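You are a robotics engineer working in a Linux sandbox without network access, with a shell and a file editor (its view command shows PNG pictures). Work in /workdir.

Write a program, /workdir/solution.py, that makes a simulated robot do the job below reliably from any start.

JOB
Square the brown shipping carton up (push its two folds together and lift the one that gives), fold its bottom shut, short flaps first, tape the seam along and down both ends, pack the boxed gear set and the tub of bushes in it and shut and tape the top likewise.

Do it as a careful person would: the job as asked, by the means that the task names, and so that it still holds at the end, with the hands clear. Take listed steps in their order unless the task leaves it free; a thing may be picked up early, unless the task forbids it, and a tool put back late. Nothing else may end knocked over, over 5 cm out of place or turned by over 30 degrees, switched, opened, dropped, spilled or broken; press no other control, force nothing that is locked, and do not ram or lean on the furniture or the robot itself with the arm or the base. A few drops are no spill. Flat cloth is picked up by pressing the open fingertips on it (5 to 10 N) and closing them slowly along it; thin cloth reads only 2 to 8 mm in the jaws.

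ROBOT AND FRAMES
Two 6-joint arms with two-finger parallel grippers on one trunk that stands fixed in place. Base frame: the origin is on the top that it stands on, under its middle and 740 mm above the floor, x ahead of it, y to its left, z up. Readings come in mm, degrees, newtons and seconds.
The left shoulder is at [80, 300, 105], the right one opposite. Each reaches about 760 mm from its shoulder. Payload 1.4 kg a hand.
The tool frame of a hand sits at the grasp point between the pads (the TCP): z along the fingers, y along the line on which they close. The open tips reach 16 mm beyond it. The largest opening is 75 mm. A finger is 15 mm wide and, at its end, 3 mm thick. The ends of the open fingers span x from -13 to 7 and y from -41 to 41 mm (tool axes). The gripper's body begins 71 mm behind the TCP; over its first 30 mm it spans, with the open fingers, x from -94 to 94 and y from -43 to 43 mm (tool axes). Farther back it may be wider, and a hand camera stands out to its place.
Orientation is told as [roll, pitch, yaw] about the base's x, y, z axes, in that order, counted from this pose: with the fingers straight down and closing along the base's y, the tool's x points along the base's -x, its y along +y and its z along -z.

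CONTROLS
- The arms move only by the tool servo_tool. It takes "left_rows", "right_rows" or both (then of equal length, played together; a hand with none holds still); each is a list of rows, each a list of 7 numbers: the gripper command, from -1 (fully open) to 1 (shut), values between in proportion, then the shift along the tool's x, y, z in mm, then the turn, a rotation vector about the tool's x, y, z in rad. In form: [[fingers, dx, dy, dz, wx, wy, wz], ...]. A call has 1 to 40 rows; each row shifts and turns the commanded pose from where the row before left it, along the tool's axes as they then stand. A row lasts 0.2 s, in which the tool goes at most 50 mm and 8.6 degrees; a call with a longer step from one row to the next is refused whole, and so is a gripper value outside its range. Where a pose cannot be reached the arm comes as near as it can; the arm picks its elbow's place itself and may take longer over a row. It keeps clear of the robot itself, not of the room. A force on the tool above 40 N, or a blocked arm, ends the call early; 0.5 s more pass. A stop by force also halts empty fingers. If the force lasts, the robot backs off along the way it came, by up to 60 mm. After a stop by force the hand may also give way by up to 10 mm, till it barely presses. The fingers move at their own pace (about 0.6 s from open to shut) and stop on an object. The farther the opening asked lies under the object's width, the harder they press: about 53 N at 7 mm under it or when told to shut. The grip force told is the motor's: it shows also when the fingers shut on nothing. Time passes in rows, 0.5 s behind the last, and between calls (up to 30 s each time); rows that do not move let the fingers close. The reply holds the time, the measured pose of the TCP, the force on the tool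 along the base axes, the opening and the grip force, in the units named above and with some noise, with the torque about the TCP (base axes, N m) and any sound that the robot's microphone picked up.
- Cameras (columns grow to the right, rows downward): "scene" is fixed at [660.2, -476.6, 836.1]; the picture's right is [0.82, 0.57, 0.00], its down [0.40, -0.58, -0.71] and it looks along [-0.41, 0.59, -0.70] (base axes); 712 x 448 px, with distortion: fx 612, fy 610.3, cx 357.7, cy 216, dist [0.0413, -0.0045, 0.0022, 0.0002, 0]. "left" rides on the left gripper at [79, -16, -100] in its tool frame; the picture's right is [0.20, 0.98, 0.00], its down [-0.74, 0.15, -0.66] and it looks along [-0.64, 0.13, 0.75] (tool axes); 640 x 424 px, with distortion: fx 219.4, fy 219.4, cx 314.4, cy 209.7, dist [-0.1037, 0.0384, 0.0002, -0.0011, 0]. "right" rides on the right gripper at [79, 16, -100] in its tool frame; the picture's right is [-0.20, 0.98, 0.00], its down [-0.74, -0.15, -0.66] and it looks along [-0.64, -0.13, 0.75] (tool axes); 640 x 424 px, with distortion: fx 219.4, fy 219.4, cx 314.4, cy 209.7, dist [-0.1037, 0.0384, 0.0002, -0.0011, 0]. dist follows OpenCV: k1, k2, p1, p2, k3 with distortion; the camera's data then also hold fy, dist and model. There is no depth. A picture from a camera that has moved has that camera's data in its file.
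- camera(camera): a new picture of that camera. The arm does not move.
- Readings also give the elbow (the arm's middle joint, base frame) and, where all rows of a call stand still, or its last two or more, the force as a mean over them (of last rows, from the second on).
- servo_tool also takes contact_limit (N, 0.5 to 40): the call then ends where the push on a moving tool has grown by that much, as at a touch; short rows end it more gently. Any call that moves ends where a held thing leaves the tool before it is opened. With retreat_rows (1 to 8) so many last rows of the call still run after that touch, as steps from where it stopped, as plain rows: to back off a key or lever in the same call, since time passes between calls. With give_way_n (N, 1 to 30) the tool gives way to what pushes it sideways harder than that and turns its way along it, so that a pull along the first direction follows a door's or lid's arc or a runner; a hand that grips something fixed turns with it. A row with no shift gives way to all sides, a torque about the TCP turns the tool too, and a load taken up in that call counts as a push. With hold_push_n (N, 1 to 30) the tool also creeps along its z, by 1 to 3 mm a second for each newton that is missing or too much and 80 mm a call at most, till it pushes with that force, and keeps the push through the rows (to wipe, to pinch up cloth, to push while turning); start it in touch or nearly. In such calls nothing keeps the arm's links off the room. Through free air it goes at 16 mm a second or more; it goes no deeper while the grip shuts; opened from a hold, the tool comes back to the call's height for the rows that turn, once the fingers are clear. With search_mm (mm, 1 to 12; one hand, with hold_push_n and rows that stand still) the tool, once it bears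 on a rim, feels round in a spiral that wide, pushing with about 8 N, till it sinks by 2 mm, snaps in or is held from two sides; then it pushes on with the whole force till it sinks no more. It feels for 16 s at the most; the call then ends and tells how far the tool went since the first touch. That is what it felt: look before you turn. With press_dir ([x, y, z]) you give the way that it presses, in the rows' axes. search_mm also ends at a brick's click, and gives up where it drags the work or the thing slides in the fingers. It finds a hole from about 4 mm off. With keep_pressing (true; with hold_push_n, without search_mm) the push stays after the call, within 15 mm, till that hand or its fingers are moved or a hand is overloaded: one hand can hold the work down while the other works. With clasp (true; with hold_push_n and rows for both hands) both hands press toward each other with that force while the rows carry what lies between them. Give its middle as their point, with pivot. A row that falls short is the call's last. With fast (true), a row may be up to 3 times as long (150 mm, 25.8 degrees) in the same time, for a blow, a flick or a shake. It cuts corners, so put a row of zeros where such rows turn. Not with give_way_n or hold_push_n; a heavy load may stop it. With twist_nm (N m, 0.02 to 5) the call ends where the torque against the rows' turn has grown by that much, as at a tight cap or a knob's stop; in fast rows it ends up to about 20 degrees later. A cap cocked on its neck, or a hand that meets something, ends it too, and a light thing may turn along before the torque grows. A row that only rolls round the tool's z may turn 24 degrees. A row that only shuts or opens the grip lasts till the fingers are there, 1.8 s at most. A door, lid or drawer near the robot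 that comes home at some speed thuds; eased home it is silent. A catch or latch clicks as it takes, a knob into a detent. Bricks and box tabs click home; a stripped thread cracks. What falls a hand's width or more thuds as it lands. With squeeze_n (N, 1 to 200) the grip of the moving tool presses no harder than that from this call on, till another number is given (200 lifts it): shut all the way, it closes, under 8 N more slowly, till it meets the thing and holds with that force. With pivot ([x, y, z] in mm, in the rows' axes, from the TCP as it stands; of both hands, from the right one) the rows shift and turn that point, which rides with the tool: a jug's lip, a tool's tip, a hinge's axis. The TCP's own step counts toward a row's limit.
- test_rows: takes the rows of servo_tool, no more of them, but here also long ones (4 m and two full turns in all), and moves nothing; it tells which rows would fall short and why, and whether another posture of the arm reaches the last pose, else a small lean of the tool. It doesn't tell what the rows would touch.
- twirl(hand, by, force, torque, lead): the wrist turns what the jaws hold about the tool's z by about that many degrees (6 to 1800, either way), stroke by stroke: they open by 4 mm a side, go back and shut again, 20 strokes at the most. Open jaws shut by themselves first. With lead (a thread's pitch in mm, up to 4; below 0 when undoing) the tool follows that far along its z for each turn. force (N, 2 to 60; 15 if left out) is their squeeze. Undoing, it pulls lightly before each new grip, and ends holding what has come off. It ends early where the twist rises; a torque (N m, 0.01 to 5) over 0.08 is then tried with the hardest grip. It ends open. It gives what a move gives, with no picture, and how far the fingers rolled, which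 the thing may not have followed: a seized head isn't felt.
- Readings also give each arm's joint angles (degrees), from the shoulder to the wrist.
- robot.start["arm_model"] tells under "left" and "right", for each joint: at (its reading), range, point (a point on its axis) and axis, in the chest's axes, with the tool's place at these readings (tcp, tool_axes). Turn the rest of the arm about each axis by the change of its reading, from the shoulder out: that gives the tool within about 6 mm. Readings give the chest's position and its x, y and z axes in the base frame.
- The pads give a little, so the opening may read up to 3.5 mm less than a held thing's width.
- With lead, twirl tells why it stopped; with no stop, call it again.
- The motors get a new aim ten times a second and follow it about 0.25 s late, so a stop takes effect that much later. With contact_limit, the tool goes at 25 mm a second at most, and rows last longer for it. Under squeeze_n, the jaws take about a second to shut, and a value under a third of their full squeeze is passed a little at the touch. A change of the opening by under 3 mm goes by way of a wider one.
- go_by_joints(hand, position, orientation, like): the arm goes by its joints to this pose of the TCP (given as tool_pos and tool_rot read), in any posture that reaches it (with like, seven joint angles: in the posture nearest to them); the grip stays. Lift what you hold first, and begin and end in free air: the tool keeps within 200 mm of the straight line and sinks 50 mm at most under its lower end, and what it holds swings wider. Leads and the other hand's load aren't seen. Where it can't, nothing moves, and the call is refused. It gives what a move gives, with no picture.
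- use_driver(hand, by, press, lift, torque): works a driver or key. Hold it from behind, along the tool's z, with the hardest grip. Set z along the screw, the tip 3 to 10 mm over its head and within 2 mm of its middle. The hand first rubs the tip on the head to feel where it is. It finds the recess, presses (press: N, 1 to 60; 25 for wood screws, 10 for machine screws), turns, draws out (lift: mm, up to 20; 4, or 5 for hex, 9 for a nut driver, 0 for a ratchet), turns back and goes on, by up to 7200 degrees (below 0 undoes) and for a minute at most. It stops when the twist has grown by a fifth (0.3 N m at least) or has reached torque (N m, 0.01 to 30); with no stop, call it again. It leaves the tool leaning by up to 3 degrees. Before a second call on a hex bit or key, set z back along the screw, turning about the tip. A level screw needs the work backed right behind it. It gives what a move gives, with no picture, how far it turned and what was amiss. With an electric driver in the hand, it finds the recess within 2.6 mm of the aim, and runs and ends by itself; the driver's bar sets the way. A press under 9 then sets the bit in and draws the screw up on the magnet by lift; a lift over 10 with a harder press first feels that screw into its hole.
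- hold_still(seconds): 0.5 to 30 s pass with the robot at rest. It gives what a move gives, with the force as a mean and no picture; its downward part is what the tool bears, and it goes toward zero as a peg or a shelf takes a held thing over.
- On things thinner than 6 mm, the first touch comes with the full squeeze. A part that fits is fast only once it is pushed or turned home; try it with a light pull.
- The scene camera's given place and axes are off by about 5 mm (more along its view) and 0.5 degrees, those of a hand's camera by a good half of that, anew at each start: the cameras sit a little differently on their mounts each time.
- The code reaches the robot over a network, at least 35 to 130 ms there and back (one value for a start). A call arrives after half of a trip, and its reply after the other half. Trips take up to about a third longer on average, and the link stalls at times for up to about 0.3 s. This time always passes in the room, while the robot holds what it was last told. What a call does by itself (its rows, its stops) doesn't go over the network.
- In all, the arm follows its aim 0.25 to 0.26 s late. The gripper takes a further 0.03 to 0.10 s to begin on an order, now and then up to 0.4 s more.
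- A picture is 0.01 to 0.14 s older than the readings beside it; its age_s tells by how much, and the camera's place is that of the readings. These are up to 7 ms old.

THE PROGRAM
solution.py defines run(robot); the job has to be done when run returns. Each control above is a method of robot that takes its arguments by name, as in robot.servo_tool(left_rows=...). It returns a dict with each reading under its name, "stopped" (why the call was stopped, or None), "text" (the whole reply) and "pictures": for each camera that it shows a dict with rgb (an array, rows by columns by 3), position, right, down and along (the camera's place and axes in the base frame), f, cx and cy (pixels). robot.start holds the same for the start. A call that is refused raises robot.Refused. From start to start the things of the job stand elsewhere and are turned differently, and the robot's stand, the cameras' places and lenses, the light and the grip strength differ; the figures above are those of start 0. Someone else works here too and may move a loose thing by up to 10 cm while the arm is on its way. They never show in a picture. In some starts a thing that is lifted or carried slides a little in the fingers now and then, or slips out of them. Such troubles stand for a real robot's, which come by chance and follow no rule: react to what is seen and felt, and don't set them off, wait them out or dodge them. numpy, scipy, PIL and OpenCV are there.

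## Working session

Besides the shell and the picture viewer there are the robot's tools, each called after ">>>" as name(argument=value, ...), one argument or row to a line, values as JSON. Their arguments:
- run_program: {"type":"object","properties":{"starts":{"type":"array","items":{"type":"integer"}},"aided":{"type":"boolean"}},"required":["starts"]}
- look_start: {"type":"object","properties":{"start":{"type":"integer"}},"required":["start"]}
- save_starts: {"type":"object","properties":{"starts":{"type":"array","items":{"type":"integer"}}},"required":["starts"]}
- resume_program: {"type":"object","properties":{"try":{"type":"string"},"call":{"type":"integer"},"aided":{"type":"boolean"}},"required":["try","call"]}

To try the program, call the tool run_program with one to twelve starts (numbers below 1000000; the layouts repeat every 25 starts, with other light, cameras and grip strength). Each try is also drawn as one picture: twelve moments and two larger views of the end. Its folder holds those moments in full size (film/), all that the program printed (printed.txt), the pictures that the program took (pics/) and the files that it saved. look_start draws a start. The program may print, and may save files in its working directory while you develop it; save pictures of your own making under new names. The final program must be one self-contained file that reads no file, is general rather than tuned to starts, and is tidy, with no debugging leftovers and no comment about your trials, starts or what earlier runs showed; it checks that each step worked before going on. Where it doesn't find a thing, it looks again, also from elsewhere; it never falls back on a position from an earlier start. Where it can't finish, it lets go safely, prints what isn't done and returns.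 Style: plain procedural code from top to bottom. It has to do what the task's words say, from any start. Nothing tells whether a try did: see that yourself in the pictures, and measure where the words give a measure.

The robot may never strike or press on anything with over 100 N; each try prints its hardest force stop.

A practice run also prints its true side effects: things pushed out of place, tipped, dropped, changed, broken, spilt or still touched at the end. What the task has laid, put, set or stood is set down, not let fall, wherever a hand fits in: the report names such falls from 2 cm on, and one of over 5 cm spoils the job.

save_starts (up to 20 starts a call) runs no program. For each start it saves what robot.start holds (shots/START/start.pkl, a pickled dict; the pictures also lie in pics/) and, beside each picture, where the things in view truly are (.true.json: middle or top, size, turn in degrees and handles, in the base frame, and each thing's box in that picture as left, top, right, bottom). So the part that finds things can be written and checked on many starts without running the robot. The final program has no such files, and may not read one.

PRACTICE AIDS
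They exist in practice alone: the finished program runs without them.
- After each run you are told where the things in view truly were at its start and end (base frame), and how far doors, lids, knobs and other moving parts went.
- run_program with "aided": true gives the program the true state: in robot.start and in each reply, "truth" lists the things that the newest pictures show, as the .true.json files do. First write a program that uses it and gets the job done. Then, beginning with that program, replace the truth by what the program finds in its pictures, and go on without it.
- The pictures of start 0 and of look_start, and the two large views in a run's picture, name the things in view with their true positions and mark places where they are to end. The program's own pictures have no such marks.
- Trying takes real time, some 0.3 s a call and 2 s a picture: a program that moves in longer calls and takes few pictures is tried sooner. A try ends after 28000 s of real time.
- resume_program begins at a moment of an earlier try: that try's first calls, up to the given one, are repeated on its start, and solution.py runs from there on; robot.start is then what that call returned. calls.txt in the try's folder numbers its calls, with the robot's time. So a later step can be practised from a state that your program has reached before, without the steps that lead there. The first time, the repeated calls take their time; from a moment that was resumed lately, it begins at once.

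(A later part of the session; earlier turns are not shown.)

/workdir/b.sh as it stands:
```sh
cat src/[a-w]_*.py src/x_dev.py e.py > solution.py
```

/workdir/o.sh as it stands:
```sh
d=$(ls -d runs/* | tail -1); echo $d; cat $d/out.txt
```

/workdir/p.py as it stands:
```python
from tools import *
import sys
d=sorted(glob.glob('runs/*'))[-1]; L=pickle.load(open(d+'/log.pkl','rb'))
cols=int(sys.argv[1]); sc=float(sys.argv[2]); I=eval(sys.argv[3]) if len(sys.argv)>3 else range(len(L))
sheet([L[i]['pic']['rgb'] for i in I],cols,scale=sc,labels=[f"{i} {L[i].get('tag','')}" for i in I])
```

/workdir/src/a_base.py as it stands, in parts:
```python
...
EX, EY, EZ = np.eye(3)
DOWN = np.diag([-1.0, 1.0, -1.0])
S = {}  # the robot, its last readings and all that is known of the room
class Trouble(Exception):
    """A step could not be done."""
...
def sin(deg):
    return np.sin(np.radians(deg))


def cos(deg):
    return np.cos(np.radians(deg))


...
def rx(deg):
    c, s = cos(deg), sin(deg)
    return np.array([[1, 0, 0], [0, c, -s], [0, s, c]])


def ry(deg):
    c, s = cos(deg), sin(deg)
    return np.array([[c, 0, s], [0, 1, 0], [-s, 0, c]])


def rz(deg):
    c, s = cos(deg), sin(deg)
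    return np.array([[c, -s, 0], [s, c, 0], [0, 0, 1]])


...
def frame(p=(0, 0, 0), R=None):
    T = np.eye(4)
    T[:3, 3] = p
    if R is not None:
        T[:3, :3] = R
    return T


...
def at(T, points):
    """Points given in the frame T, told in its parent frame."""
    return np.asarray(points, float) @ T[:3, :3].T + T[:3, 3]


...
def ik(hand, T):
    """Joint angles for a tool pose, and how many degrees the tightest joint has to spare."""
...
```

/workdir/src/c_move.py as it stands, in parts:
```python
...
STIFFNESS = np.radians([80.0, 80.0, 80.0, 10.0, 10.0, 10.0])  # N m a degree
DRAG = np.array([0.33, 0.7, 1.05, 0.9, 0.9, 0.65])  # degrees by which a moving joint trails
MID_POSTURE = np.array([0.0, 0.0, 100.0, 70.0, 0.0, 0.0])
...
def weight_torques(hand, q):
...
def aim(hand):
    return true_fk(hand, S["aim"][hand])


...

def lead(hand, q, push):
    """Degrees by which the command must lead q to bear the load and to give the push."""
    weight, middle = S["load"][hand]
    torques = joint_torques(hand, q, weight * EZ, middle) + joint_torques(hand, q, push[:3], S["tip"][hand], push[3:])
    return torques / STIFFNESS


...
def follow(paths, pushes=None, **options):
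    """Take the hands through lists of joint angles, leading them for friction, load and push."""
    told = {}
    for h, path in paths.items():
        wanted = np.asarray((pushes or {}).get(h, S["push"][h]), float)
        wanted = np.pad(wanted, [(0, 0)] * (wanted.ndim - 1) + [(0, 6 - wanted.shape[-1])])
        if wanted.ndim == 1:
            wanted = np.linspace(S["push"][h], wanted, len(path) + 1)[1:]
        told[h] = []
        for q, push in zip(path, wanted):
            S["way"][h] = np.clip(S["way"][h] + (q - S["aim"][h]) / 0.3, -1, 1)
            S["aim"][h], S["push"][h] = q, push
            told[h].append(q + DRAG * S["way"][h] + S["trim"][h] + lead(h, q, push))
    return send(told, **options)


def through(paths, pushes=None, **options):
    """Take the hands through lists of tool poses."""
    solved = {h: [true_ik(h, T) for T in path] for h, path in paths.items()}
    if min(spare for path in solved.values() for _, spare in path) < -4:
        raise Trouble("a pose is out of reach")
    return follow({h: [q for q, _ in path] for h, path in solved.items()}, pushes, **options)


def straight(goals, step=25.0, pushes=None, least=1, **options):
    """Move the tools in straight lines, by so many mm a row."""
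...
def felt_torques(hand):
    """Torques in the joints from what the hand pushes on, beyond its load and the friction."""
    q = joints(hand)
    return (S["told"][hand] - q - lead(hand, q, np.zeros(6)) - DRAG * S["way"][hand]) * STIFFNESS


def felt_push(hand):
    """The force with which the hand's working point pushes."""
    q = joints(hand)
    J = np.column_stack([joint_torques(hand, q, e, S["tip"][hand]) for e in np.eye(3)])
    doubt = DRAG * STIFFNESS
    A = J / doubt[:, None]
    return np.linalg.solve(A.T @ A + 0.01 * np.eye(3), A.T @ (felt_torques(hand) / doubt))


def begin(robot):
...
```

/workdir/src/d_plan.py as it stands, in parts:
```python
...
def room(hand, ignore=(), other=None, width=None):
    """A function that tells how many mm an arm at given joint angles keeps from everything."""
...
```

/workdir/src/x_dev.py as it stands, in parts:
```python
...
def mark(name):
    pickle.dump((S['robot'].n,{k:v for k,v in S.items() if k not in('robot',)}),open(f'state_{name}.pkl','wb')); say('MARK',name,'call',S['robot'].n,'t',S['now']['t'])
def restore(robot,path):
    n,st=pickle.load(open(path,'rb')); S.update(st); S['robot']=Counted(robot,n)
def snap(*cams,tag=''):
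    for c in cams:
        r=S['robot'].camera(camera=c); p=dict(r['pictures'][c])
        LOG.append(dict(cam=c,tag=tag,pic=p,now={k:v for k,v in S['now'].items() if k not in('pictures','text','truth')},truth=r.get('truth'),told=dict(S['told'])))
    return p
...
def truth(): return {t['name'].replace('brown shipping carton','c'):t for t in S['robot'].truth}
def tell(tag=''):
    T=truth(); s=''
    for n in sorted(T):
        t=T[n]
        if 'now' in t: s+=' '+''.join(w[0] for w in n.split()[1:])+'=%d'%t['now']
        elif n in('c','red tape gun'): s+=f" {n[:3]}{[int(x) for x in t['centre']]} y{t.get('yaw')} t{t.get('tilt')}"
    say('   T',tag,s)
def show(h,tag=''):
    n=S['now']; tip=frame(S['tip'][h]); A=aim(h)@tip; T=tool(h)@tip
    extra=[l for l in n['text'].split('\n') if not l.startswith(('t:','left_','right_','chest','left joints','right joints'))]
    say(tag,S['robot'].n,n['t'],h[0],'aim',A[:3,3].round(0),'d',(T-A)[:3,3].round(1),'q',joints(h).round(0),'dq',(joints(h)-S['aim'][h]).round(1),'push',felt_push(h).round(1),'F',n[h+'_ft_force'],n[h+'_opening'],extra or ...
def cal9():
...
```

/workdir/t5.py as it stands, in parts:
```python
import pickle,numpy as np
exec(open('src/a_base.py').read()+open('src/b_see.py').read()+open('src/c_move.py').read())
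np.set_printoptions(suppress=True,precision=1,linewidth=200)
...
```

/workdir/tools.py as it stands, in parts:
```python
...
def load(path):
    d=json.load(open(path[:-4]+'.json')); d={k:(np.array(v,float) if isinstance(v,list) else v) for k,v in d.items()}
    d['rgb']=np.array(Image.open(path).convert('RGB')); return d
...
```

```bash
cd /workdir && python3 - <<'E'
s=open('src/c_move.py').read()
s=s.replace("DRAG = np.array([0.33, 0.7, 1.05, 0.9, 0.9, 0.65])  # degrees by which a moving joint trails","DRAG = np.array([0.33, 0.22, 0.27, 0.85, 0.9, 0.8])  # degrees by which a moving joint without load trails")
s=s.replace('''def lead(hand, q, push):''','''def drag(hand, q):
    return DRAG + 0.145 * np.abs(weight_torques(hand, q) + lead(hand, q, S["push"][hand]) * STIFFNESS)


def lead(hand, q, push):''')
s=s.replace("    return torques / STIFFNESS\n","    return torques / STIFFNESS - 0.03 * weight_torques(hand, q)\n")
s=s.replace('q + DRAG * S["way"][h] +','q + drag(h, q) * S["way"][h] +').replace('- DRAG * S["way"][hand])','- drag(hand, q) * S["way"][hand])').replace("doubt = DRAG * STIFFNESS","doubt = drag(hand, q) * STIFFNESS")
open('src/c_move.py','w').write(s)
E
cat > lib.py <<'E'
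import glob,pickle,numpy as np
for f in sorted(glob.glob('/workdir/src/[a-w]_*.py')): exec(open(f).read())
np.set_printoptions(suppress=True,precision=1,linewidth=200)
class Fake:
    def __init__(s,k): s.start=pickle.load(open(f'/workdir/shots/{k}/start.pkl','rb'))
TIP=np.array([0,0,15.])
def tip(p,R): return frame(p,R)@frame(-TIP)
def chk(h,T,w=0,ign=('arm','table')):
    q,sp=ik(h,T); return q.round(0),round(sp),round(room(h,ign,width=w)(q))
E
cat > t6.py <<'E'
exec(open('lib.py').read()); begin(Fake(9))
print('refused',chk('left',tip([210,262,4],rx(-50)@DOWN)))
def lean(az,tilt,roll):  # fingers point toward azimuth az, tilted from the vertical; roll 0 = camera on top
    return rz(az)@ry(-tilt)@rz(180+roll)@DOWN
x=215
for az,tilt,roll in ((-90,30,0),(-100,30,0),(-90,35,-30),(-90,45,-50),(-90,50,-60),(-110,50,-70),(-110,50,-90)):
    print(az,tilt,roll)
    for b in (2,45,90,115):
        print('  ',b,chk('left',tip([x,105+150*cos(b),2+150*sin(b)],lean(az,tilt,roll))))
    print('   R',chk('right',tip([x,-107,3],lean(-az,tilt,-roll))),chk('right',tip([x,30,3],lean(-az,tilt,-roll))))
E
timeout 60 python3 t6.py
```

```text
refused (array([ 27.,  12., 136.,  60., -43.,  39.]), 28, -1)
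-90 30 0
   2 (array([ 28.,  -5., 147.,  54., -26., -58.]), 28, 23)
   45 (array([ 14., -22., 133.,  77., -29., -73.]), 11, 56)
   90 (array([ -23.,  -27.,  126.,   68.,  -27., -116.]), 2, 101)
   115 (array([ -40.,  -21.,  127.,   54.,  -23., -134.]), -16, 130)
   R (array([ 23., -16., 156.,  28.,  28., 116.]), 2, 19) (array([ 52.,   2., 142.,  11.,  18., 146.]), -28, 19)
-100 30 0
   2 (array([ 25.,   0., 142.,  56., -24., -51.]), 32, 23)
   45 (array([ 12., -16., 129.,  78., -28., -65.]), 10, 73)
   90 (array([ -21.,  -20.,  122.,   72.,  -29., -103.]), 15, 113)
   115 (array([ -37.,  -15.,  122.,   58.,  -27., -120.]), -2, 137)
   R (array([ 20.,  -8., 150.,  32.,  29., 102.]), 16, 19) (array([ 49.,   6., 137.,  17.,  23., 133.]), -15, 19)
-90 35 -30
   2 (array([ 27.,   2., 142.,  53., -31., -28.]), 33, 16)
   45 (array([ 15., -16., 131.,  74., -34., -42.]), 14, 75)
   90 (array([-19., -23., 126.,  64., -33., -82.]), 24, 106)
   115 (array([ -35.,  -18.,  127.,   49.,  -28., -100.]), 18, 126)
   R (array([ 18.,  -9., 153.,  23.,  33.,  82.]), 22, 12) (array([ 48.,   5., 141.,   6.,  23., 113.]), 5, 12)
-90 45 -50
   2 (array([ 29.,  11., 138.,  56., -38.,  -2.]), 32, 7)
   45 (array([ 17.,  -9., 131.,  75., -42., -16.]), 13, 58)
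   90 (array([-14., -21., 129.,  58., -43., -59.]), 30, 85)
   115 (array([-30., -18., 132.,  40., -38., -80.]), 38, 105)
   R (array([ 13.,  -3., 154.,  16.,  43.,  59.]), 21, 3) (array([ 44.,   8., 146.,  -9.,  31.,  94.]), 24, 3)
-90 50 -60
   2 (array([ 29.,  16., 137.,  58., -42.,  11.]), 30, 5)
   45 (array([ 18.,  -6., 130.,  76., -47.,  -3.]), 12, 34)
   90 (array([-12., -20., 131.,  55., -48., -49.]), 33, 79)
   115 (array([-29., -18., 134.,  34., -42., -70.]), 41, 97)
   R (array([ 12.,  -0., 154.,  12.,  49.,  48.]), 21, 1) (array([ 43.,  10., 147., -17.,  34.,  85.]), 28, 1)
-110 50 -70
   2 (array([ 18.,  23., 126.,  68., -37.,  31.]), 20, 12)
   45 (array([  8.,   6., 119.,  85., -42.,  20.]), 3, 23)
   90 (array([-16.,  -2., 114.,  72., -50., -14.]), 16, 78)
   115 (array([-29.,  -0., 116.,  54., -49., -33.]), 34, 84)
   R (array([ 15.,  14., 135.,  36.,  50.,  13.]), 38, 8) (array([ 40.,  20., 128.,  10.,  46.,  49.]), 42, 8)
-110 50 -90
   2 (array([ 16.,  20., 126.,  69., -38.,  49.]), 19, 18)
   45 (array([  6.,   4., 117.,  86., -43.,  37.]), 2, 24)
   90 (array([-18.,  -2., 112.,  73., -50.,   3.]), 15, 71)
   115 (array([-30.,  -0., 114.,  55., -49., -16.]), 33, 94)
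   R (array([ 18.,  12., 135.,  37.,  50.,  -4.]), 38, 14) (array([ 41.,  19., 126.,  11.,  46.,  31.]), 42, 14)
```

```bash
cd /workdir && cat >> src/x_dev.py <<'E'
TIP=np.array([0,0,15.])
def tip(p,R): return frame(p,R)@frame(-TIP)
def lean(az,tilt,roll): return rz(az)@ry(-tilt)@rz(180+roll)@DOWN
def low(p,R):
    c=np.array([[x,y,16] for x in(-13,7) for y in(-3,3)])-TIP; return tip(np.array(p)-(c@R.T)[:,2].min()*EZ,R)
_send=send
def send(told,**k):
    ok=_send(told,**k)
    if not ok and not S.get('lenient'): raise Trouble('stopped '+S['now']['text'][-300:])
    return ok
E
sed -i "s/,'q',joints(h).round(0),'dq',(joints(h)-S\['aim'\]\[h\]).round(1),'push'/,'push'/; s/,'F',n\[h+'_ft_force'\],n/,n/" src/x_dev.py
cat > e.py <<'E'
def trial(robot):
    restore(robot,'/workdir/runs/010_start9/state_flat.pkl')
    R={'left':lean(-90,42,-45),'right':lean(90,35,40)}
    t=truth()['c']; F=frame([*t['centre'][:2],0],rz(t['yaw']))
    straight({'left':low(at(F,[280,0,12]),R['left']),'right':low(at(F,[-130,0,12]),R['right'])})
    straight({'left':low(at(F,[275,0,1]),R['left']),'right':low(at(F,[-125,0,1]),R['right'])},5); show('left'); show('right')
    straight({'left':low(at(F,[260,0,0]),R['left']),'right':low(at(F,[-110,0,0]),R['right'])},4,{'left':-4*F[:3,0],'right':4*F[:3,0]}); show('left'); show('right'); tell()
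    F=frame([215,0,0],rz(90))
    straight({'left':low(at(F,[260,0,1]),R['left']),'right':low(at(F,[-110,0,1]),R['right'])},5,{'left':-4*F[:3,0],'right':4*F[:3,0]}); show('left'); show('right'); tell()
    snap('scene','left','right')
    a0=0
    for a in (10,25,45,70,90,110):
        A=np.arange(a0,a+.1,2.5)[1:]; a0=a
        through({'left':[low(at(F,[105+(150-min(b,15)*.4)*cos(b)+5,0,1+(150-min(b,15)*.4)*sin(b)]),R['left']) for b in A]},{'left':[0,-4*cos(min(a*1.5,80)),0]}); show('left',a); show('right'); snap('scene'); tell()
    straight({'left':frame([0,130,20])@aim('left')},10); snap('scene'); tell()
    S['robot'].hold_still(seconds=5); snap('scene'); tell()
    mark('sq')
E
sh b.sh
```

```text
(no output)
```

>>> resume_program(
  try="010_start9",
  call=43,
  aided=true,
)

```text
start 9: the program ran to its end; ended at 88 s after 23 calls; force stops 0; side effects: none; picture: runs/012_start9/film.png
truly, at the start (base frame, mm): brown shipping carton middle [215.0, 140.0, 2.0], turned 90.0 degrees; boxed gear set middle [346.0, -104.0, 18.0], turned 88.0 degrees; brown shipping carton inside top [257.0, 140.0, 79.0], turned 90.0 degrees; tub of bushes middle [132.0, -51.0, 19.0], turned 80.0 degrees; brown shipping carton back bottom flap middle [301.0, 290.0, 11.0], turned to 0.0 degrees (shut 90.0, open 0.0); blue plug middle [325.0, -444.0, 7.0], turned -90.0 degrees; brown shipping carton back wall middle [215.0, 290.0, 11.0], turned to 178.0 degrees (shut 90.0, open 0.0); brown shipping carton front bottom flap middle [301.0, 140.0, 2.0], turned to 0.0 degrees (shut 90.0, open 0.0); brown shipping carton left bottom flap middle [297.0, 110.0, 8.0], turned to 0.0 degrees (shut 90.0, open 0.0); blue plug middle [325.0, -496.0, 7.0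], turned -90.0 degrees; brown shipping carton left wall middle [215.0, 110.0, 8.0], turned to 2.0 degrees (shut 90.0, open 0.0); brown shipping carton back top flap middle [129.0, 290.0, 11.0], turned to 0.0 degrees (shut 90.0, open 0.0); blue motor lead middle [201.0, -470.0, 3.0]; brown shipping carton front top flap middle [129.0, 140.0, 2.0], turned to 0.0 degrees (shut 90.0, open 0.0); brown shipping carton left top flap middle [133.0, 110.0, 8.0], turned to 0.0 degrees (shut 90.0, open 0.0); red tape gun middle [186.0, 541.0, 29.0], turned -170.0 degrees
truly, at the end (base frame, mm): brown shipping carton middle [202.0, -3.0, 2.0], turned 85.0 degrees; boxed gear set middle [349.0, -310.0, 18.0], turned 88.0 degrees; brown shipping carton inside top [244.0, -6.0, 79.0], turned 85.0 degrees; tub of bushes middle [248.0, -336.0, 19.0], turned 80.0 degrees; brown shipping carton left wall middle [199.0, -33.0, 8.0], turned to 2.0 degrees (shut 90.0, open 0.0); brown shipping carton left bottom flap middle [281.0, -40.0, 8.0], turned to 0.0 degrees (shut 90.0, open 0.0); brown shipping carton front bottom flap middle [288.0, -10.0, 2.0], turned to 0.0 degrees (shut 90.0, open 0.0); brown shipping carton left top flap middle [117.0, -26.0, 8.0], turned to 0.0 degrees (shut 90.0, open 0.0); brown shipping carton front top flap middle [116.0, 5.0, 2.0], turned to 0.0 degrees (shut 90.0, open 0.0); brown shipping carton right wall middle [218.0, 177.0, 4.0], turned to 2.0 degrees (shut 90.0, open 0.0); brown shipping carton back wall middle [215.0, 147.0, 11.0], turned to 178.0 degrees (shut 90.0, open 0.0); brown shipping carton right top flap middle [135.0, 184.0, 4.0], turned to -0.0 degrees (shut 90.0, open 0.0); brown shipping carton back top flap middle [129.0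, 154.0, 11.0], turned to 0.0 degrees (shut 90.0, open 0.0); brown shipping carton right bottom flap middle [300.0, 169.0, 4.0], turned to -0.0 degrees (shut 90.0, open 0.0); brown shipping carton back bottom flap middle [301.0, 139.0, 11.0], turned to 0.0 degrees (shut 90.0, open 0.0); red tape gun middle [186.0, 541.0, 29.0], turned -170.0 degrees
truly, parts that move: brown shipping carton back bottom flap turns from 90 (shut) to 0 (open) degrees: 0 at the start, 0 to 0 on the way, 0 at the end; brown shipping carton back wall turns from 90 (shut) to 0 (open) degrees: 178 at the start, 178 to 178 on the way, 178 at the end; brown shipping carton front bottom flap turns from 90 (shut) to 0 (open) degrees: 0 at the start, 0 to 0 on the way, 0 at the end; brown shipping carton left bottom flap turns from 90 (shut) to 0 (open) degrees: 0 at the start, 0 to 0 on the way, 0 at the end; brown shipping carton left wall turns from 90 (shut) to 0 (open) degrees: 2 at the start, 2 to 2 on the way, 2 at the end; brown shipping carton back top flap turns from 90 (shut) to 0 (open) degrees: 0 at the start, 0 to 0 on the way, 0 at the end; brown shipping carton front top flap turns from 90 (shut) to 0 (open) degrees: 0 at the start, 0 to 0 on the way, 0 at the end; brown shipping carton left top flap turns from 90 (shut) to 0 (open) degrees: 0 at the start, 0 to 0 on the way, 0 at the end
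```

```bash
cd /workdir && sh o.sh && python3 p.py 4 0.62 
```

```text
runs/012_start9
 45 62.7 l aim [234. 276.   9.] d [-0.7  0.2  0.7] push [ 0.3 -0.4 -0.1] 0.0 
 45 62.7 r aim [ 185. -121.    9.] d [1.7 0.5 2.4] push [ 0.3  0.4 -0.3] 0.0 
 46 64.1 l aim [232. 261.   8.] d [-6.3 -8.5  7.4] push [ 0.4 -1.1 -0.2] 0.0 
 46 64.1 r aim [ 186. -106.    8.] d [5.9 6.2 6.8] push [-0.1  0.4  1.1] 0.0 
   T   c[199, 0, 2] y83.0 t0 bbf=0 btf=0 bw=178 fbf=0 ftf=0 lbf=0 ltf=0 lw=2 red[186, 541, 29] y-170.0 t0
 47 65.9 l aim [215. 260.   9.] d [ -2.6 -10.7   8. ] push [ 0.  -0.2  0.2] 0.0 
 47 65.9 r aim [ 215. -110.    9.] d [5.5 9.8 9.2] push [-0.3 -1.2  1.6] 0.0 
   T   c[202, -3, 2] y85.0 t0 bbf=0 btf=0 bw=178 fbf=0 ftf=0 lbf=0 ltf=0 lw=2 red[186, 541, 29] y-170.0 t0
10 51 67.5 l aim [215. 254.  35.] d [-3.2 -8.8  7.3] push [ 0.  -0.2  0.3] 0.0 
 51 67.5 r aim [ 215. -110.    9.] d [4.6 9.6 9.2] push [-0.1 -1.   1.4] 0.0 
   T   c[202, -3, 2] y85.0 t0 bbf=0 btf=0 bw=178 fbf=0 ftf=0 lbf=0 ltf=0 lw=2 rbf=0 rtf=0 rw=2 red[186, 541, 29] y-170.0 t0
25 53 69.4 l aim [215. 241.  70.] d [-2.3 -6.9  5.7] push [-0.1 -0.6 -0.2] 0.0 
 53 69.4 r aim [ 215. -110.    9.] d [5.5 9.5 9.6] push [-0.2 -0.5  1. ] 0.0 
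   T   c[202, -3, 2] y85.0 t0 bbf=0 btf=0 bw=178 fbf=0 ftf=0 lbf=0 ltf=0 lw=2 rbf=0 rtf=0 rw=2 red[186, 541, 29] y-170.0 t0
45 55 71.7 l aim [215. 212. 111.] d [-2.1 -2.9  2.8] push [ 0.2 -0.9 -0.5] 0.0 
 55 71.7 r aim [ 215. -110.    9.] d [5.5 9.5 9.6] push [-0.2 -0.5  1. ] 0.0 
   T   c[202, -3, 2] y85.0 t0 bbf=0 btf=0 bw=178 fbf=0 ftf=0 lbf=0 ltf=0 lw=2 rbf=0 rtf=0 rw=2 red[186, 541, 29] y-170.0 t0
70 57 74.3 l aim [215. 159. 145.] d [-1.4 -0.7  0.7] push [-0.  -0.6 -0. ] 0.0 
 57 74.3 r aim [ 215. -110.    9.] d [ 5.8  9.6 10. ] push [-0.2 -0.3  0.8] 0.0 
   T   c[202, -3, 2] y85.0 t0 bbf=0 btf=0 bw=178 fbf=0 ftf=0 lbf=0 ltf=0 lw=2 rbf=0 rtf=0 rw=2
90 59 76.6 l aim [215. 110. 153.] d [ 0.2 -0.4  4.5] push [-0.2 -2.9 -1.9] 0.0 
 59 76.6 r aim [ 215. -110.    9.] d [ 5.8  9.6 10. ] push [-0.2 -0.3  0.8] 0.0 
   T   c[202, -3, 2] y85.0 t0 bbf=0 btf=0 bw=178 fbf=0 ftf=0 lbf=0 ltf=0 lw=2 rbf=0 rtf=0 rw=2
110 61 78.8 l aim [215.  61. 145.] d [-1.9 -0.2  2.3] push [-0.  -1.8 -1.2] 0.0 
 61 78.8 r aim [ 215. -110.    9.] d [ 6.3  9.8 10.4] push [-0.2 -0.2  0.7] 0.0 
   T   c[202, -3, 2] y85.0 t0 bbf=0 btf=0 bw=178 fbf=0 ftf=0 lbf=0 ltf=0 lw=2 rbf=0 rtf=0 rw=2
   T   c[202, -3, 2] y85.0 t0 bbf=0 btf=0 bw=178 fbf=0 ftf=0 lbf=0 ltf=0 lw=2 rbf=0 rtf=0 rw=2 red[186, 541, 29] y-170.0 t0
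   T   c[202, -3, 2] y85.0 t0 bbf=0 btf=0 bw=178 fbf=0 ftf=0 lbf=0 ltf=0 lw=2 rbf=0 rtf=0 rw=2 red[186, 541, 29] y-170.0 t0
MARK sq call 66 t 82.3
real 20
```

View /workdir/v/a.png

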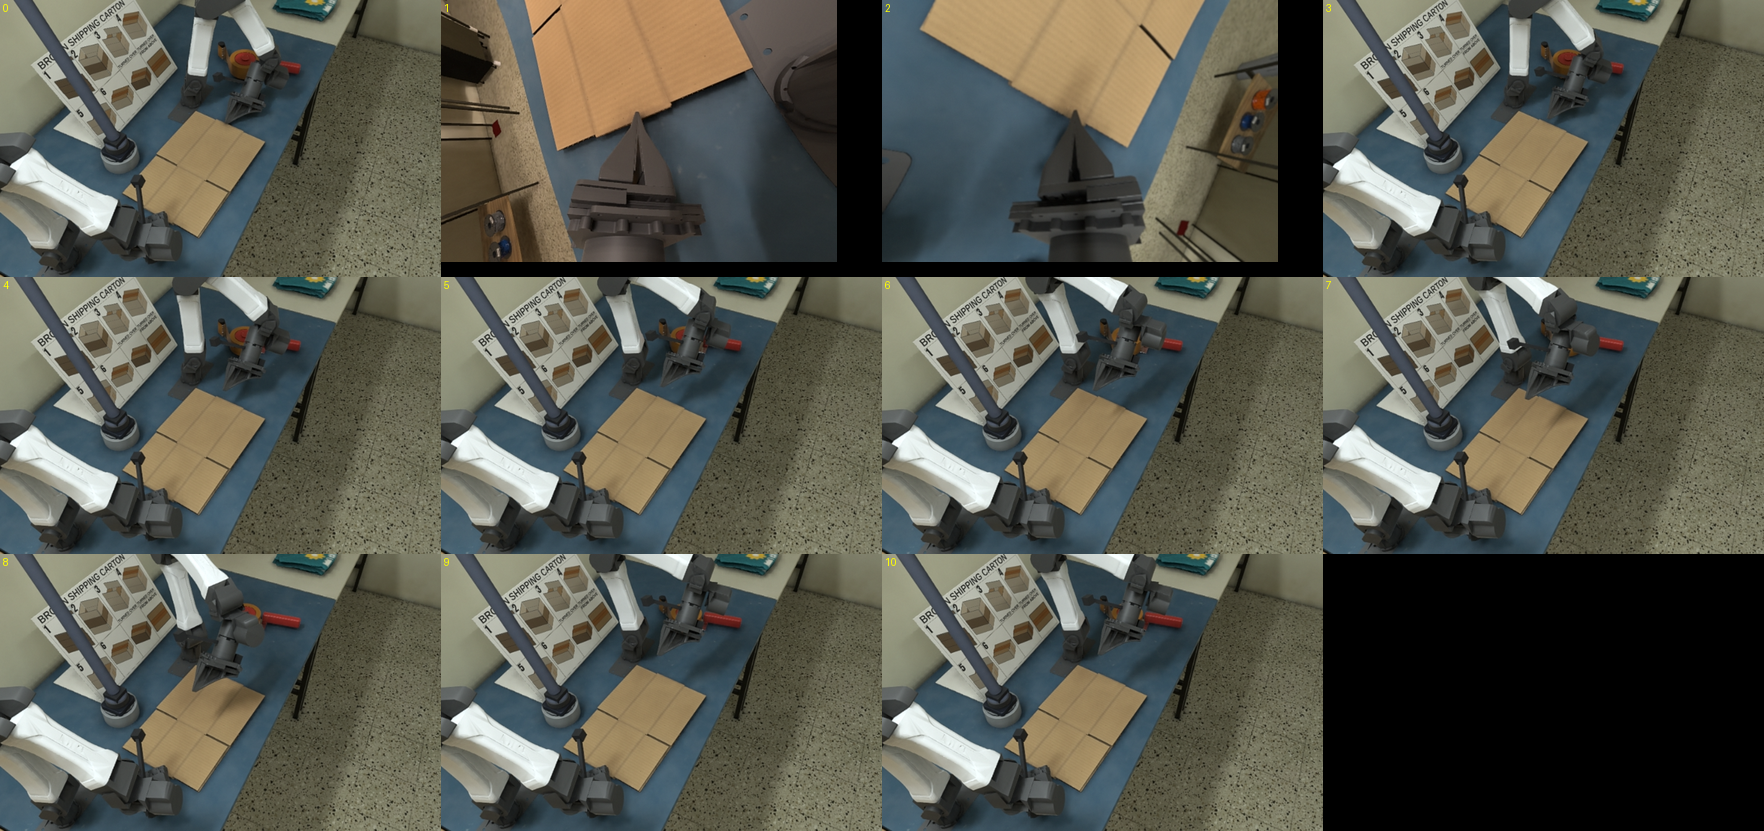

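```bash
cd /workdir && cat >> lib.py <<'E'
def lean(az,tilt,roll): return rz(az)@ry(-tilt)@rz(180+roll)@DOWN
E
cat > t6.py <<'E'
exec(open('lib.py').read()); begin(Fake(9))
for az,tilt,roll in ((-90,25,-90),(-100,30,-90),(-110,35,-90)):
    print(az,tilt,roll,[chk('left',tip([215,105+150*cos(b),2+150*sin(b)],lean(az,tilt,roll)))[1:] for b in (2,20,45,65,90,115)],chk('right',tip([215,-107,3],lean(-az,40,-roll)))[1:])
E
timeout 60 python3 t6.py
cat > e.py <<'E'
def trial(robot):
    restore(robot,'/workdir/runs/010_start9/state_flat.pkl')
    R={'left':lean(-105,30,-90),'right':lean(100,38,90)}
    t=truth()['c']; F=frame([*t['centre'][:2],0],rz(t['yaw']))
    straight({'left':low(at(F,[280,0,12]),R['left']),'right':low(at(F,[-130,0,12]),R['right'])})
    straight({'left':low(at(F,[275,0,1]),R['left']),'right':low(at(F,[-125,0,1]),R['right'])},5); show('left'); show('right')
    straight({'left':low(at(F,[252,0,0]),R['left']),'right':low(at(F,[-102,0,0]),R['right'])},4); show('left'); show('right'); tell()
    straight({'left':aim('left'),'right':aim('right')},4,{'left':-2*F[:3,0],'right':2*F[:3,0]},least=2); show('left'); show('right'); tell()
    F=frame([215,0,0],rz(90))
    straight({'left':low(at(F,[252,0,1]),R['left']),'right':low(at(F,[-102,0,1]),R['right'])},5,{'left':-2*F[:3,0],'right':2*F[:3,0]}); show('left'); show('right'); tell()
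    snap('scene','left','right')
    a0=0
    for a in (10,25,45,70,90,110):
        A=np.arange(a0,a+.1,2.5)[1:]; a0=a
        through({'left':[low(at(F,[105+(147-min(b,15)*.3)*cos(b)+5*sin(b),0,1+(147-min(b,15)*.3)*sin(b)]),R['left']) for b in A]},{'left':[0,-2*cos(min(a*3,90)),0]}); show('left',a); show('right'); snap('scene'); tell()
    straight({'left':frame([0,130,20])@aim('left')},10); snap('scene'); tell()
    S['robot'].hold_still(seconds=5); snap('scene'); tell()
    mark('sq')
E
sh b.sh
```

```text
-90 25 -90 [(35, -6), (25, 12), (16, 43), (15, 79), (19, 103), (28, 100)] (27, 21)
-100 30 -90 [(32, 2), (21, 12), (13, 31), (12, 62), (18, 98), (28, 105)] (34, 21)
-110 35 -90 [(27, 22), (17, 24), (8, 30), (8, 50), (14, 85), (26, 99)] (41, 21)
```

>>> resume_program(
  try="010_start9",
  call=43,
  aided=true,
)

```text
start 9: the program ran to its end; ended at 89 s after 24 calls; force stops 0; side effects: none; picture: runs/013_start9/film.png
truly, at the start (base frame, mm): brown shipping carton middle [215.0, 140.0, 2.0], turned 90.0 degrees; boxed gear set middle [346.0, -104.0, 18.0], turned 88.0 degrees; brown shipping carton inside top [257.0, 140.0, 79.0], turned 90.0 degrees; tub of bushes middle [132.0, -51.0, 19.0], turned 80.0 degrees; brown shipping carton back bottom flap middle [301.0, 290.0, 11.0], turned to 0.0 degrees (shut 90.0, open 0.0); blue plug middle [325.0, -444.0, 7.0], turned -90.0 degrees; brown shipping carton back wall middle [215.0, 290.0, 11.0], turned to 178.0 degrees (shut 90.0, open 0.0); brown shipping carton front bottom flap middle [301.0, 140.0, 2.0], turned to 0.0 degrees (shut 90.0, open 0.0); brown shipping carton left bottom flap middle [297.0, 110.0, 8.0], turned to 0.0 degrees (shut 90.0, open 0.0);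 blue plug middle [325.0, -496.0, 7.0], turned -90.0 degrees; brown shipping carton left wall middle [215.0, 110.0, 8.0], turned to 2.0 degrees (shut 90.0, open 0.0); brown shipping carton back top flap middle [129.0, 290.0, 11.0], turned to 0.0 degrees (shut 90.0, open 0.0); blue motor lead middle [201.0, -470.0, 3.0]; brown shipping carton front top flap middle [129.0, 140.0, 2.0], turned to 0.0 degrees (shut 90.0, open 0.0); brown shipping carton left top flap middle [133.0, 110.0, 8.0], turned to 0.0 degrees (shut 90.0, open 0.0); red tape gun middle [186.0, 541.0, 29.0], turned -170.0 degrees
truly, at the end (base frame, mm): brown shipping carton middle [207.0, -12.0, 2.0], turned 89.0 degrees; boxed gear set middle [349.0, -310.0, 18.0], turned 88.0 degrees; brown shipping carton inside top [249.0, -13.0, 79.0], turned 89.0 degrees; tub of bushes middle [248.0, -336.0, 19.0], turned 80.0 degrees; brown shipping carton left wall middle [207.0, -42.0, 8.0], turned to 2.0 degrees (shut 90.0, open 0.0); brown shipping carton left bottom flap middle [289.0, -43.0, 8.0], turned to 0.0 degrees (shut 90.0, open 0.0); brown shipping carton left top flap middle [124.0, -40.0, 8.0], turned to 0.0 degrees (shut 90.0, open 0.0); brown shipping carton front bottom flap middle [294.0, -13.0, 2.0], turned to 0.0 degrees (shut 90.0, open 0.0); brown shipping carton front top flap middle [121.0, -10.0, 2.0], turned to 0.0 degrees (shut 90.0, open 0.0); brown shipping carton right wall middle [211.0, 168.0, 4.0], turned to 2.0 degrees (shut 90.0, open 0.0); brown shipping carton back wall middle [210.0, 138.0, 11.0], turned to 178.0 degrees (shut 90.0, open 0.0); brown shipping carton back bottom flap middle [297.0, 136.0, 11.0], turned to 0.0 degrees (shut 90.0, open 0.0); brown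 shipping carton right top flap middle [129.0, 170.0, 4.0], turned to -0.0 degrees (shut 90.0, open 0.0); brown shipping carton back top flap middle [124.0, 140.0, 11.0], turned to 0.0 degrees (shut 90.0, open 0.0); blue motor lead middle [201.0, -470.0, 3.0]; red tape gun middle [186.0, 541.0, 29.0], turned -170.0 degrees
truly, parts that move: brown shipping carton back bottom flap turns from 90 (shut) to 0 (open) degrees: 0 at the start, 0 to 0 on the way, 0 at the end; brown shipping carton back wall turns from 90 (shut) to 0 (open) degrees: 178 at the start, 178 to 178 on the way, 178 at the end; brown shipping carton front bottom flap turns from 90 (shut) to 0 (open) degrees: 0 at the start, 0 to 0 on the way, 0 at the end; brown shipping carton left bottom flap turns from 90 (shut) to 0 (open) degrees: 0 at the start, 0 to 0 on the way, 0 at the end; brown shipping carton left wall turns from 90 (shut) to 0 (open) degrees: 2 at the start, 2 to 2 on the way, 2 at the end; brown shipping carton back top flap turns from 90 (shut) to 0 (open) degrees: 0 at the start, 0 to 0 on the way, 0 at the end; brown shipping carton front top flap turns from 90 (shut) to 0 (open) degrees: 0 at the start, 0 to 0 on the way, 0 at the end; brown shipping carton left top flap turns from 90 (shut) to 0 (open) degrees: 0 at the start, 0 to 0 on the way, 0 at the end
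```

```bash
cd /workdir && sh o.sh && python3 p.py 4 0.62 
```

```text
runs/013_start9
 45 61.8 l aim [234. 276.   3.] d [-0.3 -0.2  0.4] push [ 0.2 -0.1  0.2] 0.0 
 45 61.8 r aim [ 185. -121.    4.] d [2.4 0.7 2.3] push [-0.   0.5 -0.7] 0.0 
 46 63.6 l aim [231. 253.   2.] d [3.  3.9 1. ] push [-1.3 -2.8 -3.6] 0.0 
 46 63.6 r aim [187. -98.   3.] d [ 1.2 -0.9  2.2] push [-0.2  1.9 -1.9] 0.0 
   T   c[199, 3, 2] y83.0 t0 bbf=0 btf=0 bw=178 fbf=0 ftf=0 lbf=0 ltf=0 lw=2 rbf=0 rtf=0 rw=2 red[186, 541, 29] y-170.0 t0
 47 64.6 l aim [231. 253.   2.] d [3.  3.4 1.1] push [-1.3 -4.3 -2.9] 0.0 
 47 64.6 r aim [187. -98.   3.] d [ 2.5 -0.6  2. ] push [ 0.2  3.3 -1.2] 0.0 
   T   c[199, 3, 2] y83.0 t0 bbf=0 btf=0 bw=178 fbf=0 ftf=0 lbf=0 ltf=0 lw=2 rbf=0 rtf=0 rw=2 red[186, 541, 29] y-170.0 t0
 48 66.5 l aim [215. 252.   3.] d [ 8.8 -2.2  0.1] push [-1.6 -1.9 -1.2] 0.0 
 48 66.5 r aim [ 215. -102.    4.] d [0.1 4.9 4.8] push [ 0.5  0.7 -0.1] 0.0 
   T   c[209, -7, 2] y88.0 t0 bbf=0 btf=0 bw=178 fbf=0 ftf=0 lbf=0 ltf=0 lw=2 rbf=0 rtf=0 rw=2 red[186, 541, 29] y-170.0 t0
10 52 68.1 l aim [215. 248.  28.] d [ 0.6 -6.1  2.5] push [-0.3 -0.2 -0.3] 0.0 
 52 68.1 r aim [ 215. -102.    4.] d [1.5 4.9 5.1] push [ 0.3  1.1 -0.5] 0.0 
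   T   c[207, -12, 2] y89.0 t0 bbf=0 btf=0 bw=178 fbf=0 ftf=0 lbf=0 ltf=0 lw=2 rtf=0 rw=2 red[186, 541, 29] y-170.0 t0
25 54 70.0 l aim [215. 236.  64.] d [ 1.  -3.7  0.5] push [-0.5  0.2 -0.5] 0.0 
 54 70.0 r aim [ 215. -102.    4.] d [2.  5.2 5.5] push [ 0.3  1.2 -0.7] 0.0 
   T   c[207, -12, 2] y89.0 t0 bbf=0 btf=0 bw=178 fbf=0 ftf=0 lbf=0 ltf=0 lw=2 rtf=0 rw=2 red[186, 541, 29] y-170.0 t0
45 56 72.2 l aim [215. 209. 104.] d [-0.3  0.2 -0.6] push [-0.3 -0.6 -0.5] 0.0 
 56 72.2 r aim [ 215. -102.    4.] d [2.  5.2 5.5] push [ 0.3  1.2 -0.7] 0.0 
   T   c[207, -12, 2] y89.0 t0 bbf=0 btf=0 bw=178 fbf=0 ftf=0 lbf=0 ltf=0 lw=2 rtf=0 rw=2 red[186, 541, 29] y-170.0 t0
70 58 74.9 l aim [215. 158. 137.] d [-0.4  0.9  1.5] push [-0.6 -1.2 -1.6] 0.0 
 58 74.9 r aim [ 215. -102.    4.] d [3.1 5.  5.8] push [ 0.1  1.6 -1.2] 0.0 
   T   c[207, -12, 2] y89.0 t0 bbf=0 btf=0 bw=178 fbf=0 ftf=0 lbf=0 ltf=0 lw=2 rtf=0 rw=2
90 60 77.2 l aim [215. 110. 146.] d [-1.3 -0.   0.3] push [-0.7 -0.6 -1.5] 0.0 
 60 77.2 r aim [ 215. -102.    4.] d [3.1 5.  5.8] push [ 0.1  1.6 -1.2] 0.0 
   T   c[207, -12, 2] y89.0 t0 bbf=0 btf=0 bw=178 fbf=0 ftf=0 lbf=0 ltf=0 lw=2 rtf=0 rw=2
110 62 79.5 l aim [215.  61. 137.] d [-1.3  1.7 -0.2] push [-0.5 -0.8 -1.1] 0.0 
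 62 79.5 r aim [ 215. -102.    4.] d [3.7 5.3 6.2] push [ 0.   1.7 -1.3] 0.0 
   T   c[207, -12, 2] y89.0 t0 bbf=0 btf=0 bw=178 fbf=0 ftf=0 lbf=0 ltf=0 lw=2 rtf=0 rw=2
   T   c[207, -12, 2] y89.0 t0 bbf=0 btf=0 bw=178 fbf=0 ftf=0 lbf=0 ltf=0 lw=2 rtf=0 rw=2 red[186, 541, 29] y-170.0 t0
   T   c[207, -12, 2] y89.0 t0 bbf=0 btf=0 bw=178 fbf=0 ftf=0 lbf=0 ltf=0 lw=2 rtf=0 rw=2 red[186, 541, 29] y-170.0 t0
MARK sq call 67 t 82.9
real 21
```

View /workdir/v/a.png

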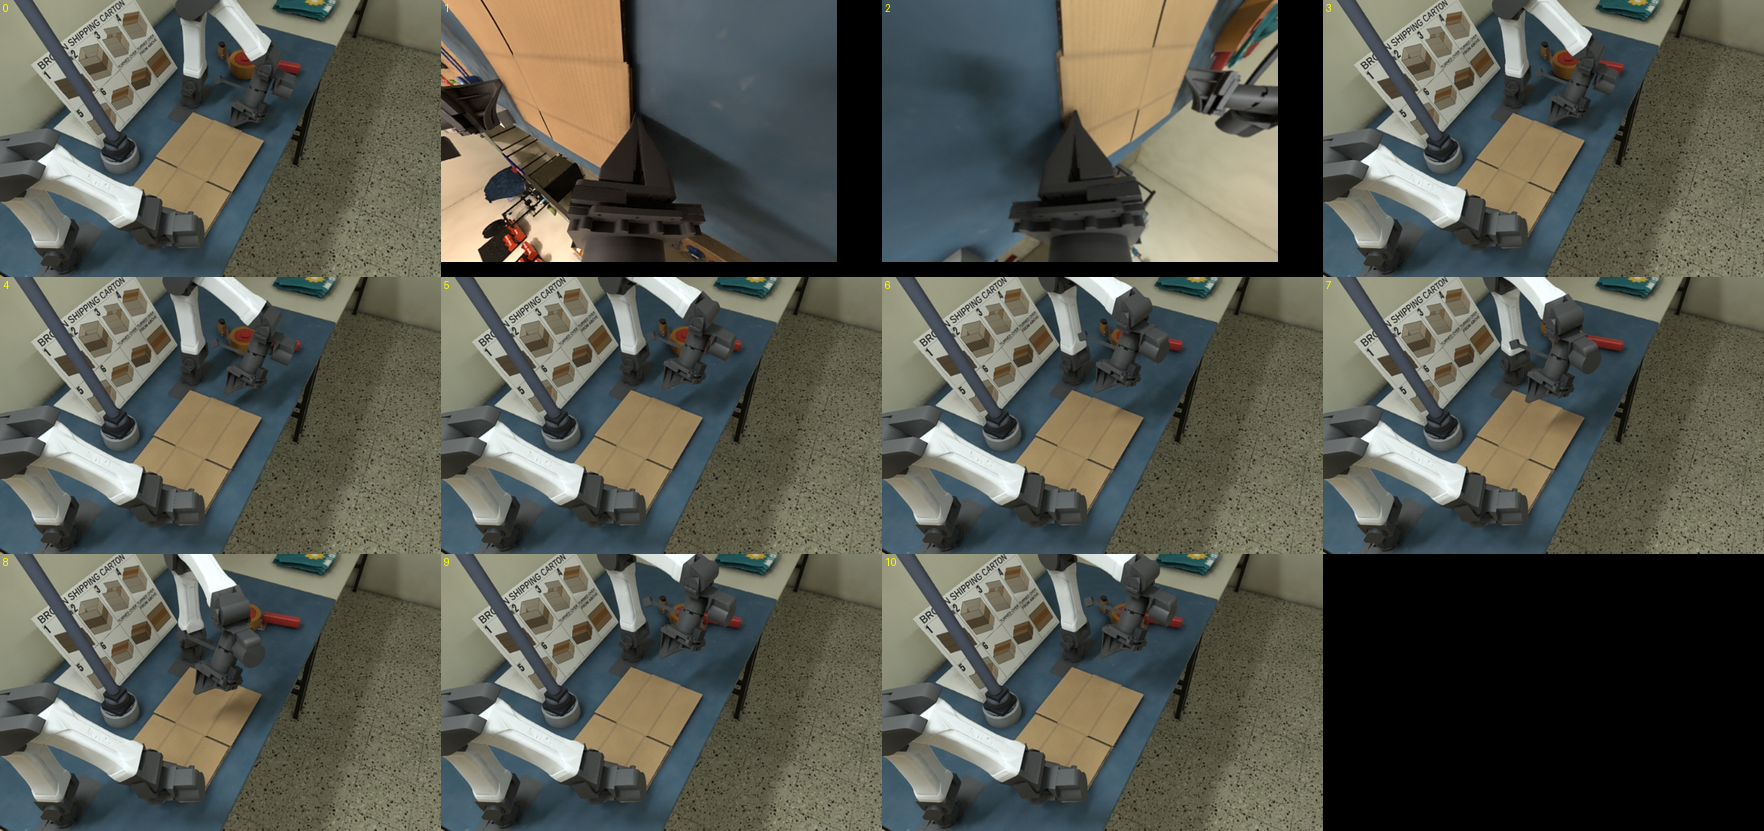

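```bash
cd /workdir && python3 - <<'E'
s=open('src/x_dev.py').read()
s=s.replace("if 'now' in t: s+=","if 'now' in t and (abs(t['now'])>1 and 'back wall' not in n): s+=").replace("elif n in('c','red tape gun')","elif n=='c' or (n=='red tape gun' and t['centre'][2]>32)")
open('src/x_dev.py','w').write(s)
E
cat > e.py <<'E'
def trial(robot):
    restore(robot,'/workdir/runs/010_start9/state_flat.pkl')
    R={'left':lean(-105,33,-90),'right':lean(100,38,90)}
    t=truth()['c']; F=frame([*t['centre'][:2],0],rz(t['yaw'])); u=F[:3,0]
    straight({'left':low(at(F,[280,0,12]),R['left']),'right':low(at(F,[-130,0,12]),R['right'])})
    straight({'left':low(at(F,[275,0,1]),R['left']),'right':low(at(F,[-115,0,-4]),R['right'])},5); show('left'); show('right')
    straight({'left':low(at(F,[246,0,1]),R['left']),'right':aim('right')},4,{'right':[0,0,-4]}); show('left'); show('right'); tell()
    straight({'left':aim('left'),'right':aim('right')},4,{'left':-4*u,'right':3*u-4*EZ},least=2); show('left'); show('right'); tell()
    t=truth()['c']; F=frame([*t['centre'][:2],0],rz(t['yaw'])); u=F[:3,0]
    snap('scene','left','right')
    a0=0
    for a in (6,15,30,50,70,90,110):
        A=np.arange(a0,a+.1,1.5 if a<16 else 2.5)[1:]; a0=a
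        through({'left':[low(at(F,[105+(147-min(b,15)*.3)*cos(b)+5*sin(b),0,1+(147-min(b,15)*.3)*sin(b)]),R['left']) for b in A]},{'left':-u*4*cos(min(a*2,90))}); show('left',a); show('right'); snap('scene'); tell()
    straight({'left':frame([0,130,20])@aim('left')},10); snap('scene'); tell()
    S['robot'].hold_still(seconds=5); snap('scene'); tell()
    mark('sq')
E
sh b.sh
```

```text
(no output)
```

>>> resume_program(
  try="010_start9",
  call=43,
  aided=true,
)

```text
start 9: the program ran to its end; ended at 80 s after 20 calls; force stops 1, the hardest at 40 N; side effects: order box right is still touched; order box left is still touched; picture: runs/014_start9/film.png
truly, at the start (base frame, mm): brown shipping carton middle [215.0, 140.0, 2.0], turned 90.0 degrees; boxed gear set middle [346.0, -104.0, 18.0], turned 88.0 degrees; brown shipping carton inside top [257.0, 140.0, 79.0], turned 90.0 degrees; tub of bushes middle [132.0, -51.0, 19.0], turned 80.0 degrees; brown shipping carton back bottom flap middle [301.0, 290.0, 11.0], turned to 0.0 degrees (shut 90.0, open 0.0); blue plug middle [325.0, -444.0, 7.0], turned -90.0 degrees; brown shipping carton back wall middle [215.0, 290.0, 11.0], turned to 178.0 degrees (shut 90.0, open 0.0); brown shipping carton front bottom flap middle [301.0, 140.0, 2.0], turned to 0.0 degrees (shut 90.0, open 0.0); brown shipping carton left bottom flap middle [297.0, 110.0, 8.0], turned to 0.0 degrees (shut 90.0, open 0.0); blue plug middle [325.0, -496.0, 7.0], turned -90.0 degrees; brown shipping carton left wall middle [215.0, 110.0, 8.0], turned to 2.0 degrees (shut 90.0, open 0.0); brown shipping carton back top flap middle [129.0, 290.0, 11.0], turned to 0.0 degrees (shut 90.0, open 0.0);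 blue motor lead middle [201.0, -470.0, 3.0]; brown shipping carton front top flap middle [129.0, 140.0, 2.0], turned to 0.0 degrees (shut 90.0, open 0.0); brown shipping carton left top flap middle [133.0, 110.0, 8.0], turned to 0.0 degrees (shut 90.0, open 0.0); red tape gun middle [186.0, 541.0, 29.0], turned -170.0 degrees
truly, at the end (base frame, mm): brown shipping carton middle [182.0, -23.0, 4.0], turned 82.0 degrees; boxed gear set middle [349.0, -310.0, 18.0], turned 88.0 degrees; brown shipping carton inside top [222.0, -30.0, 82.0], turned 82.0 degrees; tub of bushes middle [248.0, -336.0, 19.0], turned 80.0 degrees; brown shipping carton left wall middle [171.0, -97.0, 73.0], turned to 63.9 degrees (shut 90.0, open 0.0); brown shipping carton right wall middle [199.0, 115.0, 75.0], turned to 63.9 degrees (shut 90.0, open 0.0); brown shipping carton left bottom flap middle [252.0, -108.0, 74.0], turned to 0.5 degrees (shut 90.0, open 0.0); brown shipping carton right bottom flap middle [281.0, 103.0, 77.0], turned to -0.0 degrees (shut 90.0, open 0.0); brown shipping carton left top flap middle [89.0, -86.0, 72.0], turned to -0.0 degrees (shut 90.0, open 0.0); brown shipping carton back wall middle [188.0, 40.0, 144.0], turned to 116.1 degrees (shut 90.0, open 0.0); brown shipping carton right top flap middle [118.0, 126.0, 74.0], turned to -0.0 degrees (shut 90.0, open 0.0); brown shipping carton back bottom flap middle [274.0, 29.0, 145.0], turned to 0.0 degrees (shut 90.0, open 0.0); brown shipping carton front bottom flap middle [267.0, -34.0, 6.0], turned to 0.5 degrees (shut 90.0, open 0.0); brown shipping carton back top flap middle [103.0, 52.0, 143.0], turned to -0.0 degrees (shut 90.0, open 0.0); blue motor lead middle [201.0, -470.0, 3.0]; carton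 leaflet middle [-164.0, 215.0, 133.0], turned 90.0 degrees
truly, parts that move: brown shipping carton back bottom flap turns from 90 (shut) to 0 (open) degrees: 0 at the start, 0 to 0 on the way, 0 at the end; brown shipping carton back wall turns from 90 (shut) to 0 (open) degrees: 178 at the start, 114.8 to 178 on the way, 116.1 at the end; brown shipping carton front bottom flap turns from 90 (shut) to 0 (open) degrees: 0 at the start, 0 to 0.5 on the way, 0.5 at the end; brown shipping carton left bottom flap turns from 90 (shut) to 0 (open) degrees: 0 at the start, 0 to 0.5 on the way, 0.5 at the end; brown shipping carton left wall turns from 90 (shut) to 0 (open) degrees: 2 at the start, 2 to 65.2 on the way, 63.9 at the end; brown shipping carton back top flap turns from 90 (shut) to 0 (open) degrees: 0 at the start, 0 to 0 on the way, -0 at the end; brown shipping carton front top flap turns from 90 (shut) to 0 (open) degrees: 0 at the start, 0 to 1 on the way, 1 at the end; brown shipping carton left top flap turns from 90 (shut) to 0 (open) degrees: 0 at the start, 0 to 0 on the way, -0 at the end
The robot stopped short: stopped in row 7 (left hand): the force on the tool passed its limit at 40 N (the readings are from after the stop); the commanded pose is now the measured one
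```

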